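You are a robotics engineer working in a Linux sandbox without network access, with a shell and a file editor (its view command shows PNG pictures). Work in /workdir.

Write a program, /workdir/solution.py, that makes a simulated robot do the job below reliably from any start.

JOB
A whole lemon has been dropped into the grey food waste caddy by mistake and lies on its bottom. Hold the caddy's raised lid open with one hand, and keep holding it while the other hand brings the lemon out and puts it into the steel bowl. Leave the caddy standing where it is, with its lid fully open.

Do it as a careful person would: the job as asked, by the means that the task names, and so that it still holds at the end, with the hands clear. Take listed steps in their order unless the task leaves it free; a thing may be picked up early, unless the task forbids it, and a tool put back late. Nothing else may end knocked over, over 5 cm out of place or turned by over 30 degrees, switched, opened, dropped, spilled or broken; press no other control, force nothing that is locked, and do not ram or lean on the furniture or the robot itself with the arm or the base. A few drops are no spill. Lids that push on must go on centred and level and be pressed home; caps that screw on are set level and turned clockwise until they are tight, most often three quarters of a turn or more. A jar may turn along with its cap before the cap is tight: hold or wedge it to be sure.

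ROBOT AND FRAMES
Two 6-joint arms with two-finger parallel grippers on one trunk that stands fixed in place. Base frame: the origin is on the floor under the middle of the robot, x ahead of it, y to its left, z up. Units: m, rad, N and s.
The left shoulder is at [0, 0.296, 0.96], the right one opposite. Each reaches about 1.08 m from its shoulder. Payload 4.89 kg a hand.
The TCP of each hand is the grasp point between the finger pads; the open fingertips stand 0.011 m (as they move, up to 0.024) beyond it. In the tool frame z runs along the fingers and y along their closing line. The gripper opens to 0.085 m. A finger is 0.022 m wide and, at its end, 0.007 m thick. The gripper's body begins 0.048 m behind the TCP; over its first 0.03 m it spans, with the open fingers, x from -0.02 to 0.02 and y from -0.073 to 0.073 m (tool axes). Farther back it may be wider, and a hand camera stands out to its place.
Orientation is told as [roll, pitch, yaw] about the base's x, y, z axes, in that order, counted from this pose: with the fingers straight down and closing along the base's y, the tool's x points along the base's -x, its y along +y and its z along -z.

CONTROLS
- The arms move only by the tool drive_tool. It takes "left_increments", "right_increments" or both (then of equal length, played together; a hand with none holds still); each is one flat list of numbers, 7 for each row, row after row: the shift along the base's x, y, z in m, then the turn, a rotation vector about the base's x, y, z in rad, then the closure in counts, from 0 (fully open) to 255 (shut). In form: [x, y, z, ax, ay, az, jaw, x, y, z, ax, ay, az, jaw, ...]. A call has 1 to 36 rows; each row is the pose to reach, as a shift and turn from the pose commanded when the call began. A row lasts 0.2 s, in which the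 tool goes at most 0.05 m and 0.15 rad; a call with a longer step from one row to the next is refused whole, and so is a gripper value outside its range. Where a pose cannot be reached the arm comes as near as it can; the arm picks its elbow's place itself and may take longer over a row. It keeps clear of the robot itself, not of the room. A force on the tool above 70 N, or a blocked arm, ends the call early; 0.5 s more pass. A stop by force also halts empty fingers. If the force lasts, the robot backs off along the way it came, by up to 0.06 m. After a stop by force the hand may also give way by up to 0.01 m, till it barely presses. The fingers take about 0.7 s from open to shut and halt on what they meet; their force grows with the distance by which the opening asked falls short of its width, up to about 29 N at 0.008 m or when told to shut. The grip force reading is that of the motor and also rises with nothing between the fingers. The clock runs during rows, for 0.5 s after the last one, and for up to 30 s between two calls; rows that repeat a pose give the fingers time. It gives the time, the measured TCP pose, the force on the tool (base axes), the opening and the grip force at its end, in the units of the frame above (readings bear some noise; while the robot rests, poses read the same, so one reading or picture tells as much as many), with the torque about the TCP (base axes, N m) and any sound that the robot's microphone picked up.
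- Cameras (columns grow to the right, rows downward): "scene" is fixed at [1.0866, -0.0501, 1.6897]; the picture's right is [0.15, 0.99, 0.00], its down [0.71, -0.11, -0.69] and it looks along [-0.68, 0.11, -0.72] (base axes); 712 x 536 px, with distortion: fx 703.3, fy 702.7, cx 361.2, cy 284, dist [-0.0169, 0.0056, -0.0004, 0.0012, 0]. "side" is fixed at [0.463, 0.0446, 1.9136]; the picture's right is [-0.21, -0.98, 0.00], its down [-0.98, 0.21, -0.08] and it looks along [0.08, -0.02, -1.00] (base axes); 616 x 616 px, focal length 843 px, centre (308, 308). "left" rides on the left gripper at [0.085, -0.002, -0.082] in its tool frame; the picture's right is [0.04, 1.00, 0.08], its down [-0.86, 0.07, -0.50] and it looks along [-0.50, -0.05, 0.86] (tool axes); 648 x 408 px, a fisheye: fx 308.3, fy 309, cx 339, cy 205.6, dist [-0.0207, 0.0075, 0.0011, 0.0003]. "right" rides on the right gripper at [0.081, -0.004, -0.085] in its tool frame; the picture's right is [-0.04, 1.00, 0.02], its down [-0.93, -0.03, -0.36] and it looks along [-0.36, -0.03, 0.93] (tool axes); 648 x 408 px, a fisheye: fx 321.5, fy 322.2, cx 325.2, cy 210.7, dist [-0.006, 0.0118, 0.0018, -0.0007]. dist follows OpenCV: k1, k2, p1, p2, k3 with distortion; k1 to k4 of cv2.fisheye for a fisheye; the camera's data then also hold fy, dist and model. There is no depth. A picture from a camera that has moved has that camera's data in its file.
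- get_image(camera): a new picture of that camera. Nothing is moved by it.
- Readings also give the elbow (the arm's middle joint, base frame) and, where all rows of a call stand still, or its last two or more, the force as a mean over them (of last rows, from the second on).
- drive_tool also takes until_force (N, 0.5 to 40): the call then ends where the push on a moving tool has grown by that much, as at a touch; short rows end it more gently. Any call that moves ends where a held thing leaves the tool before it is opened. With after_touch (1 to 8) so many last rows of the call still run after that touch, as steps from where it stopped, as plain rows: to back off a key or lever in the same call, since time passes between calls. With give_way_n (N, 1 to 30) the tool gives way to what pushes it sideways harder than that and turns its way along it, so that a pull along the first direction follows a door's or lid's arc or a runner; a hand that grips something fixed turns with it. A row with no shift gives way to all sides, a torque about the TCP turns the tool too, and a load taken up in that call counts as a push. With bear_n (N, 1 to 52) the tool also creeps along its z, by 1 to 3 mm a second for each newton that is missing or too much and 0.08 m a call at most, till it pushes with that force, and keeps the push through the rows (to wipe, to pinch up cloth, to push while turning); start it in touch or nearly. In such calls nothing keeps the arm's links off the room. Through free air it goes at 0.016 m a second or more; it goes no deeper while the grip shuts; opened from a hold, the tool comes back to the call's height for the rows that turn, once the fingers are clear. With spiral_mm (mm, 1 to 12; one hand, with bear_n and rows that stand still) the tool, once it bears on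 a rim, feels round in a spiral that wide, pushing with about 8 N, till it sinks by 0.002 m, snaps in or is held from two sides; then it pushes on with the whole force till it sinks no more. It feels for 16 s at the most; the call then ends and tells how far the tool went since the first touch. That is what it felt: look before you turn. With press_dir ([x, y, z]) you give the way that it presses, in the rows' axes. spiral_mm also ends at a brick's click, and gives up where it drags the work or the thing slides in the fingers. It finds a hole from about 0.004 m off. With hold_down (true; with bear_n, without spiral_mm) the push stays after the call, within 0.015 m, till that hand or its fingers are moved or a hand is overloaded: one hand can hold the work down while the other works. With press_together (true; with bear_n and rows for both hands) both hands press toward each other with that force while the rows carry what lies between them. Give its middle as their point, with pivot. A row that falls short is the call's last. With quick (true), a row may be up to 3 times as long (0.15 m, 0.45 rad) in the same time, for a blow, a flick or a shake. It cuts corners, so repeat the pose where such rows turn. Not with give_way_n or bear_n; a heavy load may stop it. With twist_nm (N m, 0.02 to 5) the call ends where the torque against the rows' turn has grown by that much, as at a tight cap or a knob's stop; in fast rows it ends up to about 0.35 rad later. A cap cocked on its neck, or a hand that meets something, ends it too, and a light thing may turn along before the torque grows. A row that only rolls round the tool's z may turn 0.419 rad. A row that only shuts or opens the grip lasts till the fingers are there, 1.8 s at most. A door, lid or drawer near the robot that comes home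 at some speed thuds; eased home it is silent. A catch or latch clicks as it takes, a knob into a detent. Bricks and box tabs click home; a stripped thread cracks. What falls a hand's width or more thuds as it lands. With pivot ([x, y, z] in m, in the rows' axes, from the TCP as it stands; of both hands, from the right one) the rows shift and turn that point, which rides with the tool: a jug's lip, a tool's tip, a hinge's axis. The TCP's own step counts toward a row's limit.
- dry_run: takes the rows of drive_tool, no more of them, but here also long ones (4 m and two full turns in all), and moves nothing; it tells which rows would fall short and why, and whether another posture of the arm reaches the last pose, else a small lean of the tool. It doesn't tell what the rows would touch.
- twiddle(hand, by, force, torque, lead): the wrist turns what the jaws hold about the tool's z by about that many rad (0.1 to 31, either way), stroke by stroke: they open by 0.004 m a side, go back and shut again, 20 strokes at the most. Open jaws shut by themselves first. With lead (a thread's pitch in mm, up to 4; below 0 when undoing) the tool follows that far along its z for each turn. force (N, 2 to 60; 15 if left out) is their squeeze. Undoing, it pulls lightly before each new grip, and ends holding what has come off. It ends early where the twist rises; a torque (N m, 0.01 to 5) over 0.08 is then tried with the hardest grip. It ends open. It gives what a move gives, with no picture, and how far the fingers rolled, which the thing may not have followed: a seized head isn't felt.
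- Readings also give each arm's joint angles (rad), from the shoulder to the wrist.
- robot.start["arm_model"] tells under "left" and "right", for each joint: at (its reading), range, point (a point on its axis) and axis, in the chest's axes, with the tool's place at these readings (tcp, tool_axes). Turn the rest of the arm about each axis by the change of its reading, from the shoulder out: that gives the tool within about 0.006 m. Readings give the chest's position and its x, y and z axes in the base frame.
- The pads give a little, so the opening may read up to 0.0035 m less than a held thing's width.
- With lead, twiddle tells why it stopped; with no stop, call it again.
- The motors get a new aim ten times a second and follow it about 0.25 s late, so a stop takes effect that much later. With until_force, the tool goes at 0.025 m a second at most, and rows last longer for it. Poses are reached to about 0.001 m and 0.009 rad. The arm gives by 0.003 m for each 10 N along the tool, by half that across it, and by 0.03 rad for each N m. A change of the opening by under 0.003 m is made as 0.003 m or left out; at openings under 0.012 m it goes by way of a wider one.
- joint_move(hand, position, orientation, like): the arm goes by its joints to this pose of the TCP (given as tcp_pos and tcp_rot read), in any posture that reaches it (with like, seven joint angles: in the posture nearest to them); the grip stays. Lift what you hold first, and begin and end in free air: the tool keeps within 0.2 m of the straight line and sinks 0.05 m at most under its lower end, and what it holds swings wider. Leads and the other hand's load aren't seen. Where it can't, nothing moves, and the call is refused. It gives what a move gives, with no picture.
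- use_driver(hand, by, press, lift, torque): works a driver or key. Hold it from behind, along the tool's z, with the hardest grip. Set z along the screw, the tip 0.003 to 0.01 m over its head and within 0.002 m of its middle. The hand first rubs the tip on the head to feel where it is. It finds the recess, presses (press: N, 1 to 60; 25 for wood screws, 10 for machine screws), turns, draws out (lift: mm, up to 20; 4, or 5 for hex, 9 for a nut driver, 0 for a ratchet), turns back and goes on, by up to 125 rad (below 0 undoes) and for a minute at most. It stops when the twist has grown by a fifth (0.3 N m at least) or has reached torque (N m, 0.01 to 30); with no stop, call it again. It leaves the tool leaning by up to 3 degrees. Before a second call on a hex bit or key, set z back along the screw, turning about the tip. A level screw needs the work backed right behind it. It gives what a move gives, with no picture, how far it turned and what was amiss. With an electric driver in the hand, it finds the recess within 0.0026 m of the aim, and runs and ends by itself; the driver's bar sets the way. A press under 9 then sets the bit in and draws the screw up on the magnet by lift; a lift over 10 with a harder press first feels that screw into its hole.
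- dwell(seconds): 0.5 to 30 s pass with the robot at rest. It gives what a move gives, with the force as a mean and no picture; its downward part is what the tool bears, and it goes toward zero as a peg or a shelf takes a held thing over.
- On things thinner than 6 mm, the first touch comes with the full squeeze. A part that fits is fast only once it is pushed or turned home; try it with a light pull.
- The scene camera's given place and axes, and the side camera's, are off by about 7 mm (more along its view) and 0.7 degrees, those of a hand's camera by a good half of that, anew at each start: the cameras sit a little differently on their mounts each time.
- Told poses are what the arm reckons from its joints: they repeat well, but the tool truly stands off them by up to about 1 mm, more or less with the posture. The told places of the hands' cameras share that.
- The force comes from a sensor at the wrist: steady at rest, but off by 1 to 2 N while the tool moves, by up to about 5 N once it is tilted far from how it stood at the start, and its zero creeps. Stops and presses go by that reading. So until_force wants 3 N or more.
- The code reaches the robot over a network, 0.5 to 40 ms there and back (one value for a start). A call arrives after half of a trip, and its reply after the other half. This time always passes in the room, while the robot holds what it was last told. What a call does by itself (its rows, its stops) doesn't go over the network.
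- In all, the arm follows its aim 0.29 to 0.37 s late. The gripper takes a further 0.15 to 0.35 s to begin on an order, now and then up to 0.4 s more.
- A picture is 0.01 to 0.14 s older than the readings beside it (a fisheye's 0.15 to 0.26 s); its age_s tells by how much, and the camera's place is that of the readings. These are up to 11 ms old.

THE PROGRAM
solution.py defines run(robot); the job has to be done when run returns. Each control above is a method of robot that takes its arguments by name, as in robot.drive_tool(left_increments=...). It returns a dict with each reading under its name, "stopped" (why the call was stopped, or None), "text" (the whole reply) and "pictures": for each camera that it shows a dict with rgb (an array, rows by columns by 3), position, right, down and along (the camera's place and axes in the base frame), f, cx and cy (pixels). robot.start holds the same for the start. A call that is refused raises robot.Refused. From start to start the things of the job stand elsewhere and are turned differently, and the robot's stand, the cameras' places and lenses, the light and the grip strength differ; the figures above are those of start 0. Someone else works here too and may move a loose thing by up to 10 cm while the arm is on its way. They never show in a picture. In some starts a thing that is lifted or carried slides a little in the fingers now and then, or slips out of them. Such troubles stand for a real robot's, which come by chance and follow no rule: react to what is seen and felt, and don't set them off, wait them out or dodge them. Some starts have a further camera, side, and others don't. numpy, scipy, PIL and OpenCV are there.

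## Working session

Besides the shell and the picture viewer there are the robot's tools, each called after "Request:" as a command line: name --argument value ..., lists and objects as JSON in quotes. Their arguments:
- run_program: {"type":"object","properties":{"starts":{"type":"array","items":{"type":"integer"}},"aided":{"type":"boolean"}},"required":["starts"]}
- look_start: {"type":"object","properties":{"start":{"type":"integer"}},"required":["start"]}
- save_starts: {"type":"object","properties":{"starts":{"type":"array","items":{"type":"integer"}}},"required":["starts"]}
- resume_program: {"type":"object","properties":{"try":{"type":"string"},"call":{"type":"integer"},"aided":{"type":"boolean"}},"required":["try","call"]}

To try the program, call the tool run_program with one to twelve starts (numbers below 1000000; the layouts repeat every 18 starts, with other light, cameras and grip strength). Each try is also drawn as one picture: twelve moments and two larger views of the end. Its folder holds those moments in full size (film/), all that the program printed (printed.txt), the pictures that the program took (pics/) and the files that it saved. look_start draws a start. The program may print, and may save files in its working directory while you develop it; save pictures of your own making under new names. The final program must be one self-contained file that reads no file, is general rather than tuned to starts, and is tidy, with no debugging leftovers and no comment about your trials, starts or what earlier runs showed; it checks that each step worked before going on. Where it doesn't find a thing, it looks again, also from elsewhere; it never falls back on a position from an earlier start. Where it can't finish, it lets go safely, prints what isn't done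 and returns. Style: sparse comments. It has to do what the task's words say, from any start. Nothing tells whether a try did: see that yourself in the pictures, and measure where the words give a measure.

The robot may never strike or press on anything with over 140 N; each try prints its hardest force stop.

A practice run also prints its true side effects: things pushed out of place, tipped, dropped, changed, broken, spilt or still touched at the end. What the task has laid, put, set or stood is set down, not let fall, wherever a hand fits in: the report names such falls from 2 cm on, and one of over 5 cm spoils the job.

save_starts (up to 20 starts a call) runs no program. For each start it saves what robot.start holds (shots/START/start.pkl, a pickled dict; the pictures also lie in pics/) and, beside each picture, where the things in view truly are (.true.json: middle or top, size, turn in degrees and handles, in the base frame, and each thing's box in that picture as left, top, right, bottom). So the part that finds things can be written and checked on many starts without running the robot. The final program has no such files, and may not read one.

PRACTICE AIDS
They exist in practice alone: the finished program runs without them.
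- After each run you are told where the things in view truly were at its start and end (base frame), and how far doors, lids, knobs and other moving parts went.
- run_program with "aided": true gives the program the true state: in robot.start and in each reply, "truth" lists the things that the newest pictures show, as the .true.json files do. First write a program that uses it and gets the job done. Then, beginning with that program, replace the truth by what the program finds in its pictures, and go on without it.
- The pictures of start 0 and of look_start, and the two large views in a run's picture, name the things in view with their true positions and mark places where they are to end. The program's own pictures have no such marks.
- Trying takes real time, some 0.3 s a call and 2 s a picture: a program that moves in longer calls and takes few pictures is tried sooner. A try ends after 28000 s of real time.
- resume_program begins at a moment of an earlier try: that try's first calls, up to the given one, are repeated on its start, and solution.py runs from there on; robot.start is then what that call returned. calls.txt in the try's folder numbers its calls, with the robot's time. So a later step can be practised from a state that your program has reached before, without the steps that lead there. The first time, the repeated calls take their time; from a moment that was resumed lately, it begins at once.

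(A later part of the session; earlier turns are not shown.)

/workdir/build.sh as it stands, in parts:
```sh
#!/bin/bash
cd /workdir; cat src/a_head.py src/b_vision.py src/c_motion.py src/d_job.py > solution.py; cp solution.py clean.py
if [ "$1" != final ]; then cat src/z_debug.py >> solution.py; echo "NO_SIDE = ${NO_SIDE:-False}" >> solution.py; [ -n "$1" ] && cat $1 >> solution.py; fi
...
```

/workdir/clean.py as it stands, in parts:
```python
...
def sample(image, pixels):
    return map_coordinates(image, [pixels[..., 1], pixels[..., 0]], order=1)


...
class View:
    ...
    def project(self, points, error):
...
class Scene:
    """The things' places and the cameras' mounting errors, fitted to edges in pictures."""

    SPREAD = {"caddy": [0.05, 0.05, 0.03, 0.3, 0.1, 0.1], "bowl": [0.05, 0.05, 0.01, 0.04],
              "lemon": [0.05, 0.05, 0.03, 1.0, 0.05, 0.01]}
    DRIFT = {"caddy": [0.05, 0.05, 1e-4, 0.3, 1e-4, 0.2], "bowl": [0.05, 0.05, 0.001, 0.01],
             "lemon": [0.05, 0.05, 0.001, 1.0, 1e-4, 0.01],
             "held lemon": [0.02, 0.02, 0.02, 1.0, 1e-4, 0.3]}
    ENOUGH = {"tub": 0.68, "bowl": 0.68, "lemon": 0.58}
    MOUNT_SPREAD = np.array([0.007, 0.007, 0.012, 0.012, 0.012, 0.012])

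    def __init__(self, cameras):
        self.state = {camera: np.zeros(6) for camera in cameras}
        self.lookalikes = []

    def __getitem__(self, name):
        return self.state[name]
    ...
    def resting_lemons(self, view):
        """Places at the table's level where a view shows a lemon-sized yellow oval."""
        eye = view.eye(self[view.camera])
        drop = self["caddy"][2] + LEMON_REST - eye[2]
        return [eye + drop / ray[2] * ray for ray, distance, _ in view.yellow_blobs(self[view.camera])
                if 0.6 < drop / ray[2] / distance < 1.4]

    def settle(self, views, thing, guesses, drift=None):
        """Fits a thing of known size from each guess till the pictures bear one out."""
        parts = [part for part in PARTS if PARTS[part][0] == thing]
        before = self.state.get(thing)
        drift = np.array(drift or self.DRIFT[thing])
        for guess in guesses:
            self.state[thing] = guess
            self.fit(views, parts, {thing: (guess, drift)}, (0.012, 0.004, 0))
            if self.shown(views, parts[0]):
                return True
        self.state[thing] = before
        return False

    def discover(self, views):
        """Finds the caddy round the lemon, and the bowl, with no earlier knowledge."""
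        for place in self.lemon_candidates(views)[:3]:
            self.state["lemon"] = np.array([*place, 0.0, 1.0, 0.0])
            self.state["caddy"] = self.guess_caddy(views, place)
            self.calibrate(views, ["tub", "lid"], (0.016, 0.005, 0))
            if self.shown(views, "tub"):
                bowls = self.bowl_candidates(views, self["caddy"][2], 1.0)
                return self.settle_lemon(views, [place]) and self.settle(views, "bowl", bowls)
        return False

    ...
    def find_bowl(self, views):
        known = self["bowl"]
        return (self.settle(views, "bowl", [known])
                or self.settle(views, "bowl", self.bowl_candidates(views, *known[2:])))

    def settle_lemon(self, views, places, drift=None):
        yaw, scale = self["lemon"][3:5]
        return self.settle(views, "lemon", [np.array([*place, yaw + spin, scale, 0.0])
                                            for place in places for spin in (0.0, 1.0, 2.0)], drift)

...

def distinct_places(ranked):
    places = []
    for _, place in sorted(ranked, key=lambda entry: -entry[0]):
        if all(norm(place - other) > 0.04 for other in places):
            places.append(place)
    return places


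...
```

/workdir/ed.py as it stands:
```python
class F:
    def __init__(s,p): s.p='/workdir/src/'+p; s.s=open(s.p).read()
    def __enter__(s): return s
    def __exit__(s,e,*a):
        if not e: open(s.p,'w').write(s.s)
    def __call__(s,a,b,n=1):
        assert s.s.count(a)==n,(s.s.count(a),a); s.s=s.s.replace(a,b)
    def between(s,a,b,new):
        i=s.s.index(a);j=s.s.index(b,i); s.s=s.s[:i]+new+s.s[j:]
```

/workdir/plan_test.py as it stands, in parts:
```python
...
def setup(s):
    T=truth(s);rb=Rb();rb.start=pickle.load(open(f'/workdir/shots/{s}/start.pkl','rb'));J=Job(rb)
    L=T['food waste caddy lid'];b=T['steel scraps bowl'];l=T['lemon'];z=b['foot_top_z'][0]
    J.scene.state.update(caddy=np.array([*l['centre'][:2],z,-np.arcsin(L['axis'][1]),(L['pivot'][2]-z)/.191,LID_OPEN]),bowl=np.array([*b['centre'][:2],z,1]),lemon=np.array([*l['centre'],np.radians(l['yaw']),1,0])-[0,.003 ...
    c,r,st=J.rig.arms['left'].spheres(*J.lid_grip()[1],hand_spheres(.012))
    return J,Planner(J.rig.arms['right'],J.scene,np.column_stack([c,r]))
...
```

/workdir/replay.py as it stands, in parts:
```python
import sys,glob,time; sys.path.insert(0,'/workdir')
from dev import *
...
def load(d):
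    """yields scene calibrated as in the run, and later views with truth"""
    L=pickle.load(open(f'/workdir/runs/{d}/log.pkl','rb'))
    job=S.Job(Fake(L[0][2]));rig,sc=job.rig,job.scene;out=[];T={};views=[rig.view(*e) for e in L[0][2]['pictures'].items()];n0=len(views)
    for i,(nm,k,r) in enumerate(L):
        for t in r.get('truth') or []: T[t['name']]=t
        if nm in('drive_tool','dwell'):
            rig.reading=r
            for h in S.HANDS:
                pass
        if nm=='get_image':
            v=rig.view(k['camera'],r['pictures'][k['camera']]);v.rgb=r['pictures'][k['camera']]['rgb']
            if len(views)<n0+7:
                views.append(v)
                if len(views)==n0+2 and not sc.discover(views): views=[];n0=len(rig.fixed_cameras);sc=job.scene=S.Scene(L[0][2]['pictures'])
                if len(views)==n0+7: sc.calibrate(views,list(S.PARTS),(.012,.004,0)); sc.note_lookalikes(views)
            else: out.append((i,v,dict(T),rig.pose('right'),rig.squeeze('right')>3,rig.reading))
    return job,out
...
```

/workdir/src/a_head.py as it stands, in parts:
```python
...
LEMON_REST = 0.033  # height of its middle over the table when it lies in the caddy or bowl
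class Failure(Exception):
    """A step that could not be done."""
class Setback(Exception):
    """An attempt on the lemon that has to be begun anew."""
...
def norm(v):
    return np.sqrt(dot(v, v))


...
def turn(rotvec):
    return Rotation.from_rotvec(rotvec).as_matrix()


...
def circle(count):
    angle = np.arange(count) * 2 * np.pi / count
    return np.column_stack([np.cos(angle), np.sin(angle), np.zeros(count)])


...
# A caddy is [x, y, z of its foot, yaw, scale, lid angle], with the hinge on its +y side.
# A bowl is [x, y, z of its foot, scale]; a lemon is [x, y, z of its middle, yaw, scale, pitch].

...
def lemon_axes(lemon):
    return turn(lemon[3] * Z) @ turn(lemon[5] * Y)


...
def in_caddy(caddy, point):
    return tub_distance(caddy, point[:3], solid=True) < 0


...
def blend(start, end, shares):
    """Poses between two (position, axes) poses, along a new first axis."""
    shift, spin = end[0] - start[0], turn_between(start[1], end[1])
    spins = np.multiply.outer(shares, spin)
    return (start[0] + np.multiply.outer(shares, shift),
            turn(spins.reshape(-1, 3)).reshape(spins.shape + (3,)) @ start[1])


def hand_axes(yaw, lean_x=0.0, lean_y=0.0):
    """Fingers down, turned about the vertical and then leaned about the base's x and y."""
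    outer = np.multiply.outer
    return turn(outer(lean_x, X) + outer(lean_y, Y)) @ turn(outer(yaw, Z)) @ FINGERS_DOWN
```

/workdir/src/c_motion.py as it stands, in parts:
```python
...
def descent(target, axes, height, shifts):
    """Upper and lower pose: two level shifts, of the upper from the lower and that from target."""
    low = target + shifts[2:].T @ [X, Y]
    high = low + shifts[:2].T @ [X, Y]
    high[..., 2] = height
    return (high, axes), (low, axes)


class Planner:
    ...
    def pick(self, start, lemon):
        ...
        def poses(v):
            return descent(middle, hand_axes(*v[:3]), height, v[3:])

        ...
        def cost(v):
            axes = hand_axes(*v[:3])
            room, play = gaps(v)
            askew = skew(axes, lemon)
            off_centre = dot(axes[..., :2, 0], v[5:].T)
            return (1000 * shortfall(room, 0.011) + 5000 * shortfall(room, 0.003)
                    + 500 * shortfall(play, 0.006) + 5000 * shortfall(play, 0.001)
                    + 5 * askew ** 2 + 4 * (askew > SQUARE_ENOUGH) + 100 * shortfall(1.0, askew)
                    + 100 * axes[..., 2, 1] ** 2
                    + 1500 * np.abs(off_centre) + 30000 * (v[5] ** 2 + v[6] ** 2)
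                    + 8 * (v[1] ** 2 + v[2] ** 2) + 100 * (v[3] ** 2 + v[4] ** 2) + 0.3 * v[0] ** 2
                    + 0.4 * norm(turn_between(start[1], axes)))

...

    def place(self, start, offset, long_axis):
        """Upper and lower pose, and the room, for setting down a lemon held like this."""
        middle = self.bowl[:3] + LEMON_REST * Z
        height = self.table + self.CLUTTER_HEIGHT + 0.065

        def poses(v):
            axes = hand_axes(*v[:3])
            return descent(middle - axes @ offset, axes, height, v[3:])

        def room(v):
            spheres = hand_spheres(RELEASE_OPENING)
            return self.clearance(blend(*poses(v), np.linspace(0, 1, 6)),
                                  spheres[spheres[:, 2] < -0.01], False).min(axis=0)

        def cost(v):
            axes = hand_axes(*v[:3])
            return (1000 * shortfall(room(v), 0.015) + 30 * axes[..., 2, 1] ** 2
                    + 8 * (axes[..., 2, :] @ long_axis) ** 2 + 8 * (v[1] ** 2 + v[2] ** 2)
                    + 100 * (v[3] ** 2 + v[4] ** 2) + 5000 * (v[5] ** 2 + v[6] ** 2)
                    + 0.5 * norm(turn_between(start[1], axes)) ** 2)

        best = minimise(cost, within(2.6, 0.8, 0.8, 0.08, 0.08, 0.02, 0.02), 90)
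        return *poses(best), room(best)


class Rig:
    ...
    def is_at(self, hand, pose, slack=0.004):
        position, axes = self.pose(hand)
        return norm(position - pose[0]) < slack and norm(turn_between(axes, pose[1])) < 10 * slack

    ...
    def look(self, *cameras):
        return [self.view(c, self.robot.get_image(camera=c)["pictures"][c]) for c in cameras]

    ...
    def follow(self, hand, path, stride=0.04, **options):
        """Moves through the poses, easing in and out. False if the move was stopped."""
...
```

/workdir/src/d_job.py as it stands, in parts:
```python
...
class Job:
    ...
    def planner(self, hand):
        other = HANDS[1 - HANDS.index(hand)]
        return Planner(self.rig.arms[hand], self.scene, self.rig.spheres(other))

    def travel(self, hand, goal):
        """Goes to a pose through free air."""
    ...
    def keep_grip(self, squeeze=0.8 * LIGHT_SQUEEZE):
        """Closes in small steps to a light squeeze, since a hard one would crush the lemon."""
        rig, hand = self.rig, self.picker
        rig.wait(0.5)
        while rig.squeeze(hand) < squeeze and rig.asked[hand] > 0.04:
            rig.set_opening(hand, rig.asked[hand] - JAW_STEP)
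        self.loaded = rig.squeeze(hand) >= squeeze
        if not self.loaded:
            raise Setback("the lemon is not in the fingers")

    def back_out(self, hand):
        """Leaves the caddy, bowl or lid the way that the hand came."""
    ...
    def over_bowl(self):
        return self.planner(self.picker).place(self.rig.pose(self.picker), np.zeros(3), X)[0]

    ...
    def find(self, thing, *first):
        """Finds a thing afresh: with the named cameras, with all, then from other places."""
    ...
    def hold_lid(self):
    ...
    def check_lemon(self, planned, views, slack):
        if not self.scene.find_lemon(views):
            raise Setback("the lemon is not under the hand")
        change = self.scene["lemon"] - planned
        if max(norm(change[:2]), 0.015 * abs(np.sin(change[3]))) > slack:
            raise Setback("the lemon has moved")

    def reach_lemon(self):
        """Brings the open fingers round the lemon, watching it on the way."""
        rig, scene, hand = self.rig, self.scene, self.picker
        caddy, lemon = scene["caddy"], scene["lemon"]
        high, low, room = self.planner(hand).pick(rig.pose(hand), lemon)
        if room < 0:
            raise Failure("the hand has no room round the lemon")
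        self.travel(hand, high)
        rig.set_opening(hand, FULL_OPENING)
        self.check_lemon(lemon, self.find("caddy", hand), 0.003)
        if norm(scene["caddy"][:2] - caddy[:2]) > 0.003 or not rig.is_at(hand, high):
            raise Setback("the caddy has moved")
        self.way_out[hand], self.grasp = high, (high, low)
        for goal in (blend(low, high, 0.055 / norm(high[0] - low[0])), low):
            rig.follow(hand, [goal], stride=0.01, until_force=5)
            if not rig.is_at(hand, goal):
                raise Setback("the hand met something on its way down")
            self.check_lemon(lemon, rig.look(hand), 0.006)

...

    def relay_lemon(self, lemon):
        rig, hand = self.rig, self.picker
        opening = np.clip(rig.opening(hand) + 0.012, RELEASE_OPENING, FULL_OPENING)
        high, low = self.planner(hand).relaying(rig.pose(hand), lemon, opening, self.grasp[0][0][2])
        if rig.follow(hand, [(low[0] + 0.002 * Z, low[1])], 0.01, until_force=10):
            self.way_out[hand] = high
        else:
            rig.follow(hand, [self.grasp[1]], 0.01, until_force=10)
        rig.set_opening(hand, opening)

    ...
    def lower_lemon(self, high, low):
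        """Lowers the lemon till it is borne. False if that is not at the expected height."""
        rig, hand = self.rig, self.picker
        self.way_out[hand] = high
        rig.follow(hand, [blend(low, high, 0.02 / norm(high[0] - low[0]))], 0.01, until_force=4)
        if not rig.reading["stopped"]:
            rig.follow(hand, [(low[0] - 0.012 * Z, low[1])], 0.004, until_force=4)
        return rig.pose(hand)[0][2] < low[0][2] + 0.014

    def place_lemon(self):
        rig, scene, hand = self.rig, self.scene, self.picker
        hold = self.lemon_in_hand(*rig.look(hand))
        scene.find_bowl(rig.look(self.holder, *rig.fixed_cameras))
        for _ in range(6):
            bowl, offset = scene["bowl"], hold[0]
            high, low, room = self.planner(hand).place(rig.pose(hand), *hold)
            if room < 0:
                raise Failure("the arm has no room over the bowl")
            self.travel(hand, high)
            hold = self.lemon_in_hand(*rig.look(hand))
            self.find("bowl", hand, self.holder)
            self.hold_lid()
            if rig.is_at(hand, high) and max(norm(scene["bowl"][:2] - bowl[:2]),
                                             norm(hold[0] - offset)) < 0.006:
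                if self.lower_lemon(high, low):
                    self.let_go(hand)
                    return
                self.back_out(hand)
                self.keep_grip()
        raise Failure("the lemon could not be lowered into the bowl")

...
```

View /tmp/a.jpg

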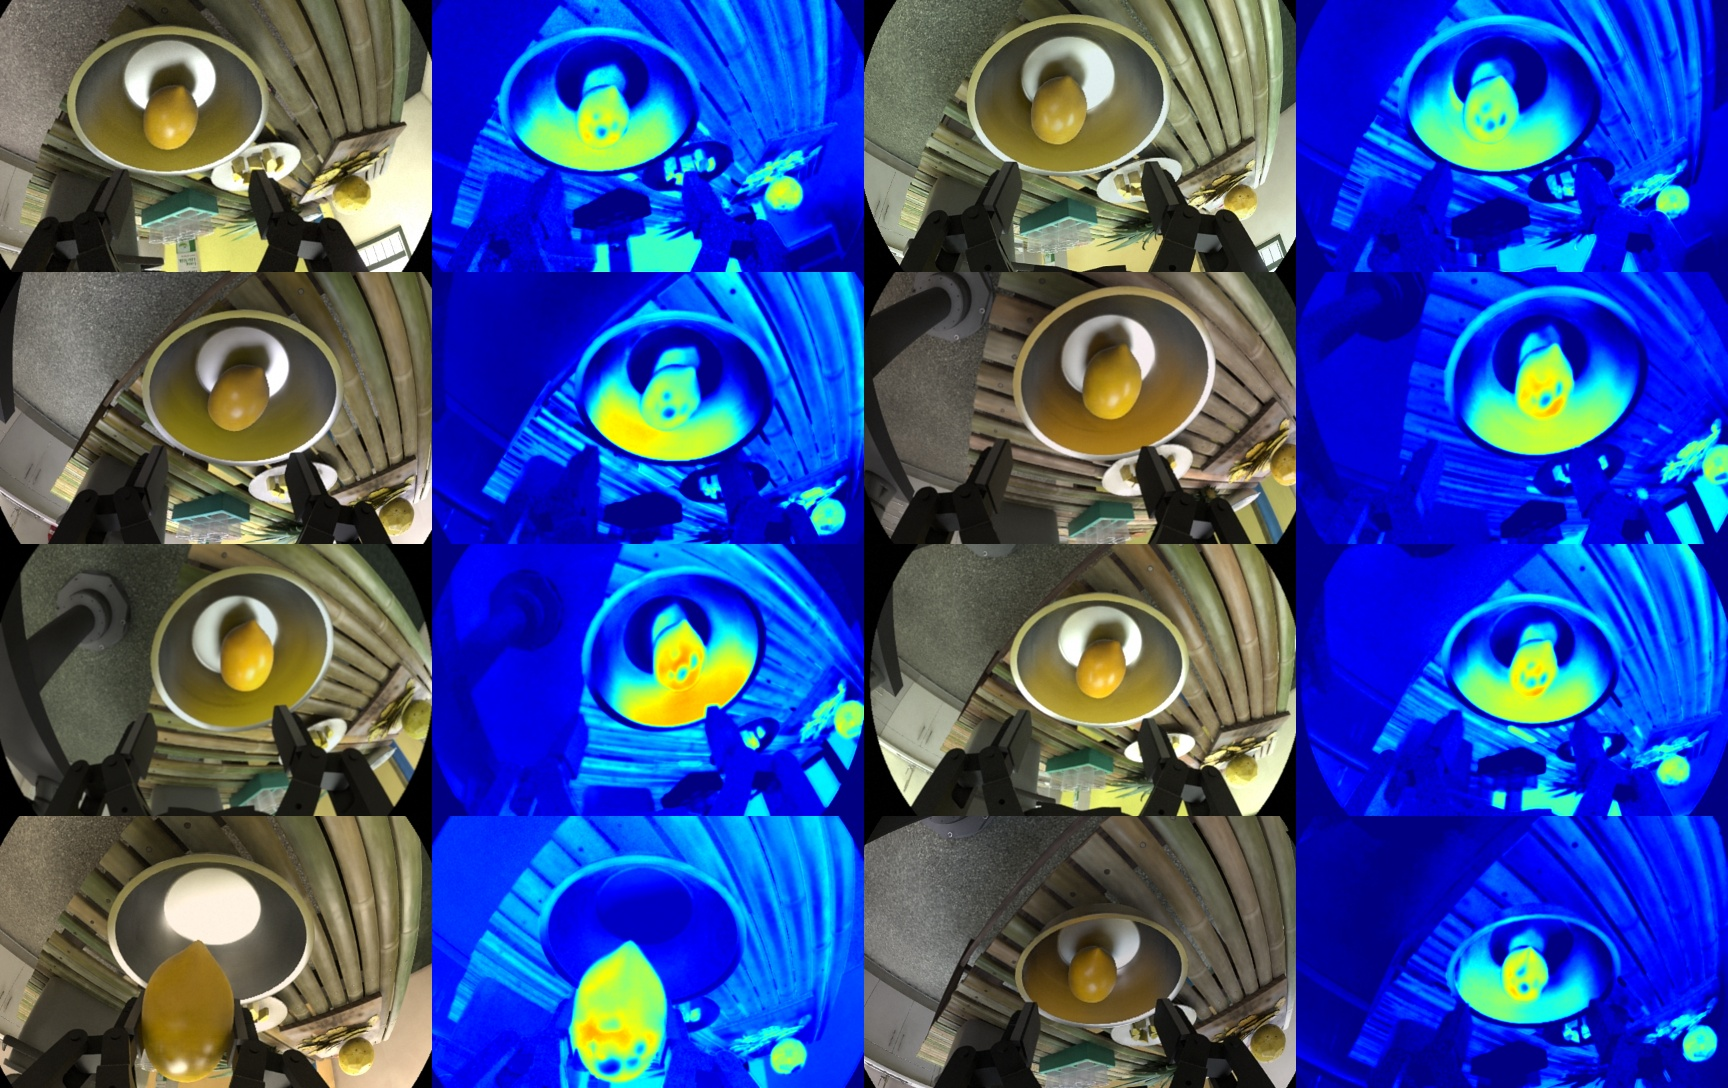

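```bash
cd /workdir && python3 - <<'E'
from ed import F
with F('b_vision.py') as f:
    f(''',
             "held lemon": [0.02, 0.02, 0.02, 1.0, 1e-4, 0.3]}''','}')
    f('[0.05, 0.05, 0.03, 1.0, 0.05, 0.01]','[0.05, 0.05, 0.03, 1.0, 0.05]')
    f('[0.05, 0.05, 0.001, 1.0, 1e-4, 0.01]','[0.05, 0.05, 0.001, 1.0, 1e-4]')
    f('[*place, 0.0, 1.0, 0.0]','[*place, 0.0, 1.0]')
    f('def settle(self, views, thing, guesses, drift=None):','def settle(self, views, thing, guesses):')
    f('np.array(drift or self.DRIFT[thing])','np.array(self.DRIFT[thing])')
    f('''                return self.settle_lemon(views, [place]) and self.settle(views, "bowl", bowls)''','''                return (self.settle(views, "bowl", bowls) and self.find_lemon(views)
                        and in_caddy(self["caddy"], self["lemon"]))''')
    f('''    def settle(self''','''    def yellow_in_bowl(self, view):
        """Where the bowl's bottom is covered in yellow, if so: its mirror hides any outline."""
        places = self["bowl"][:3] + LEMON_REST * Z + np.vstack([r * circle(12) for r in (0.01, 0.025)])
        patch = np.vstack([r * circle(12) for r in (0.008, 0.014, 0.02)])
        colour = np.median(sample(view.yellow, view.project(places[:, None] + patch,
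                                                            self[view.camera])), axis=1)
        return places[colour.argmax()] if colour.max() > 0.4 else None

    def settle(self''')
    f.between('    def settle_lemon','def distinct_places','''    def settle_lemon(self, view, places):
        yaw, scale = self["lemon"][3:]
        return self.settle([view], "lemon", [np.array([*place, yaw + spin, scale])
                                             for place in places[:3] for spin in (0.0, 1.0, 2.0)])

    def find_lemon(self, views):
        """Looks in the caddy, in the bowl, then on the table round them."""
        sightings = [(view, self.resting_lemons(view)) for view in views]
        for view, places in sightings:
            if self.settle_lemon(view, [p for p in places if in_caddy(self["caddy"], p)]):
                return True
        for place in map(self.yellow_in_bowl, views):
            if place is not None:
                self.put_lemon(place)
                return True
        return any(self.settle_lemon(view, list(filter(self.is_stray, places)))
                   for view, places in sightings)

    def is_stray(self, place):
        return (min(norm(place - self[thing][:3]) for thing in ("caddy", "bowl")) < 0.35
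                and all(norm(place - other) > 0.05 for other in self.lookalikes))

    def put_lemon(self, place):
        self.state["lemon"] = np.append(place, self["lemon"][3:])


''')
with F('a_head.py') as f:
    f(', yaw, scale, pitch].',', yaw, scale].')
    f('turn(lemon[3] * Z) @ turn(lemon[5] * Y)','turn(lemon[3] * Z)')
with F('c_motion.py') as f:
    f('def place(self, start, offset, long_axis):','def place(self, start):')
    f('for setting down a lemon held like this.','for setting the lemon down in the bowl.')
    f('''            axes = hand_axes(*v[:3])
            return descent(middle - axes @ offset, axes, height, v[3:])''','''            return descent(middle, hand_axes(*v[:3]), height, v[3:])''')
    f('+ 8 * (axes[..., 2, :] @ long_axis) ** 2 + 8 * (v[1]','+ 12 * (v[1]')
with F('d_job.py') as f:
    f(', np.zeros(3), X)[0]',')[0]')
    f.between('        for goal in (blend(low, high, 0.055','    def relay_lemon','''        self.descend(blend(low, high, 0.055 / norm(high[0] - low[0])))
        self.check_lemon(lemon, rig.look(hand), 0.005)
        self.descend(low)

    def descend(self, goal):
        self.rig.follow(self.picker, [goal], stride=0.01, until_force=5)
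        if not self.rig.is_at(self.picker, goal):
            raise Setback("the hand met something on its way down")

''')
    f('0.02 / norm(high[0] - low[0])','0.03 / norm(high[0] - low[0])'); f('low[0][2] + 0.014','low[0][2] + 0.026')
    f.between('    def place_lemon','                if self.lower_lemon','''    def place_lemon(self):
        rig, scene, hand = self.rig, self.scene, self.picker
        scene.find_bowl(rig.look(self.holder, *rig.fixed_cameras))
        for _ in range(6):
            bowl = scene["bowl"]
            high, low, room = self.planner(hand).place(rig.pose(hand))
            if room < 0:
                raise Failure("the arm has no room over the bowl")
            self.travel(hand, high)
            self.find("bowl", hand, self.holder)
            self.hold_lid()
            if rig.is_at(hand, high, 0.02) and norm(scene["bowl"][:2] - bowl[:2]) < 0.004:
''')
    f('''        if not self.loaded:
            raise Setback("the lemon is not in the fingers")
''','''        if not self.loaded:
            raise Setback("the lemon is not in the fingers")
        self.scene.put_lemon(rig.pose(hand)[0])
''')
E
./build.sh; sed -i "s/,1,0\])-\[0,.0035,0,0,0,0\]/,1])-[0,.0035,0,0,0]/" plan_test.py
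cat > /tmp/c5.py <<'E'
import sys; sys.path.insert(0,'/workdir')
from replay import *
from clean import *
import os
def col(self,view):
        places = self["bowl"][:3] + LEMON_REST * Z + np.vstack([r * circle(12) for r in (0.01, 0.025)])
        patch = np.vstack([r * circle(12) for r in (0.008, 0.014, 0.02)])
        return np.median(sample(view.yellow, view.project(places[:, None] + patch,self[view.camera])), axis=1).max()
for d in sorted(glob.glob('/workdir/runs/00[678]_start*')+glob.glob('/workdir/runs/017_start*'))[int(sys.argv[1])::2]:
    d=os.path.basename(d)
    if d=='008_start17': continue
    job,out=load(d);sc=job.scene;full={};empty={}
    for i,v,T,pose,held,rd in out:
        inb=np.linalg.norm(np.subtract(T['lemon']['centre'],T['steel scraps bowl']['centre']))<.05
        if inb and not held and pose[0][1]>0: full[v.camera]=round(float(col(sc,v)),2)
        elif not inb and not held: empty[v.camera]=max(empty.get(v.camera,0),round(float(col(sc,v)),2))
    for c,p in job.rig.robot.start['pictures'].items(): empty[c]=max(empty.get(c,0),round(float(col(sc,job.rig.view(c,p))),2))
    print(d,*[f'{k[:2]}{x}' for k,x in full.items()],'| empty',*[f'{k[:2]}{x}' for k,x in empty.items()])
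E
export OMP_NUM_THREADS=1; python3 /tmp/c5.py 0 > /tmp/o0 & python3 /tmp/c5.py 1 >/tmp/o1; wait; cat /tmp/o0 /tmp/o1
```

```text
006_start0 | empty le0 ri0.02 sc0 si0.05
006_start2 | empty le0.11 ri0.09 sc0.1 si0.16
006_start4 | empty le0.11 ri0.04 sc0.06 si0.08
007_start5 ri0.56 le0.61 sc0.59 si0.08 | empty le0.1 ri0.07 sc0.1 si0.15
008_start11 ri0.5 le0.51 sc0.48 si0.56 | empty le0.1 ri0.04 sc0.05 si0.07
008_start13 ri0.61 le0.71 sc0.68 si0.65 | empty le0.1 ri0.06 sc0.07 si0.02
008_start15 ri0.65 le0.7 | empty le0.09 ri0.1 sc0.12 si0.03
008_start7 ri0.65 le0.0 | empty le0.05 ri0.08 sc0 si0.03
008_start9 ri0.64 le0.67 | empty le0.06 ri0.16 sc0.07 si0.13
017_start10 ri0.63 le0.0 | empty le0.04 ri0.07 sc0.02 si0.06
017_start8 ri0.59 le0.65 | empty le0 ri0 sc0 si0.02
006_start1 | empty le0.06 ri0.06 sc0.06 si0.03
006_start3 | empty le0 ri0.03 sc0.09 si0.04
006_start5 | empty le0.12 ri0.08 sc0.1 si0.16
008_start10 ri0.64 le0.0 | empty le0.04 ri0.07 sc0.02 si0.06
008_start12 ri0.49 le0.55 sc0.56 si0.44 | empty le0.1 ri0.04 sc0.12 si0.07
008_start14 ri0.65 le0.56 sc0.71 si-0.03 | empty le0.15 ri0.13 sc0.06 si0.13
008_start16 ri0.68 le0.74 | empty le0.15 ri0.11 sc0 si0.03
008_start6 ri0.71 le0.7 | empty le0.07 ri0.03 sc0.03 si0.08
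008_start8 | empty le0 ri0.02 sc0 si0.02
017_start0 ri0.56 le0.65 sc0.62 si0.08 | empty le0 ri0.02 sc0 si0.05
017_start6 ri0.65 le0.71 | empty le0.07 ri0.01 sc0.03 si0.08
```

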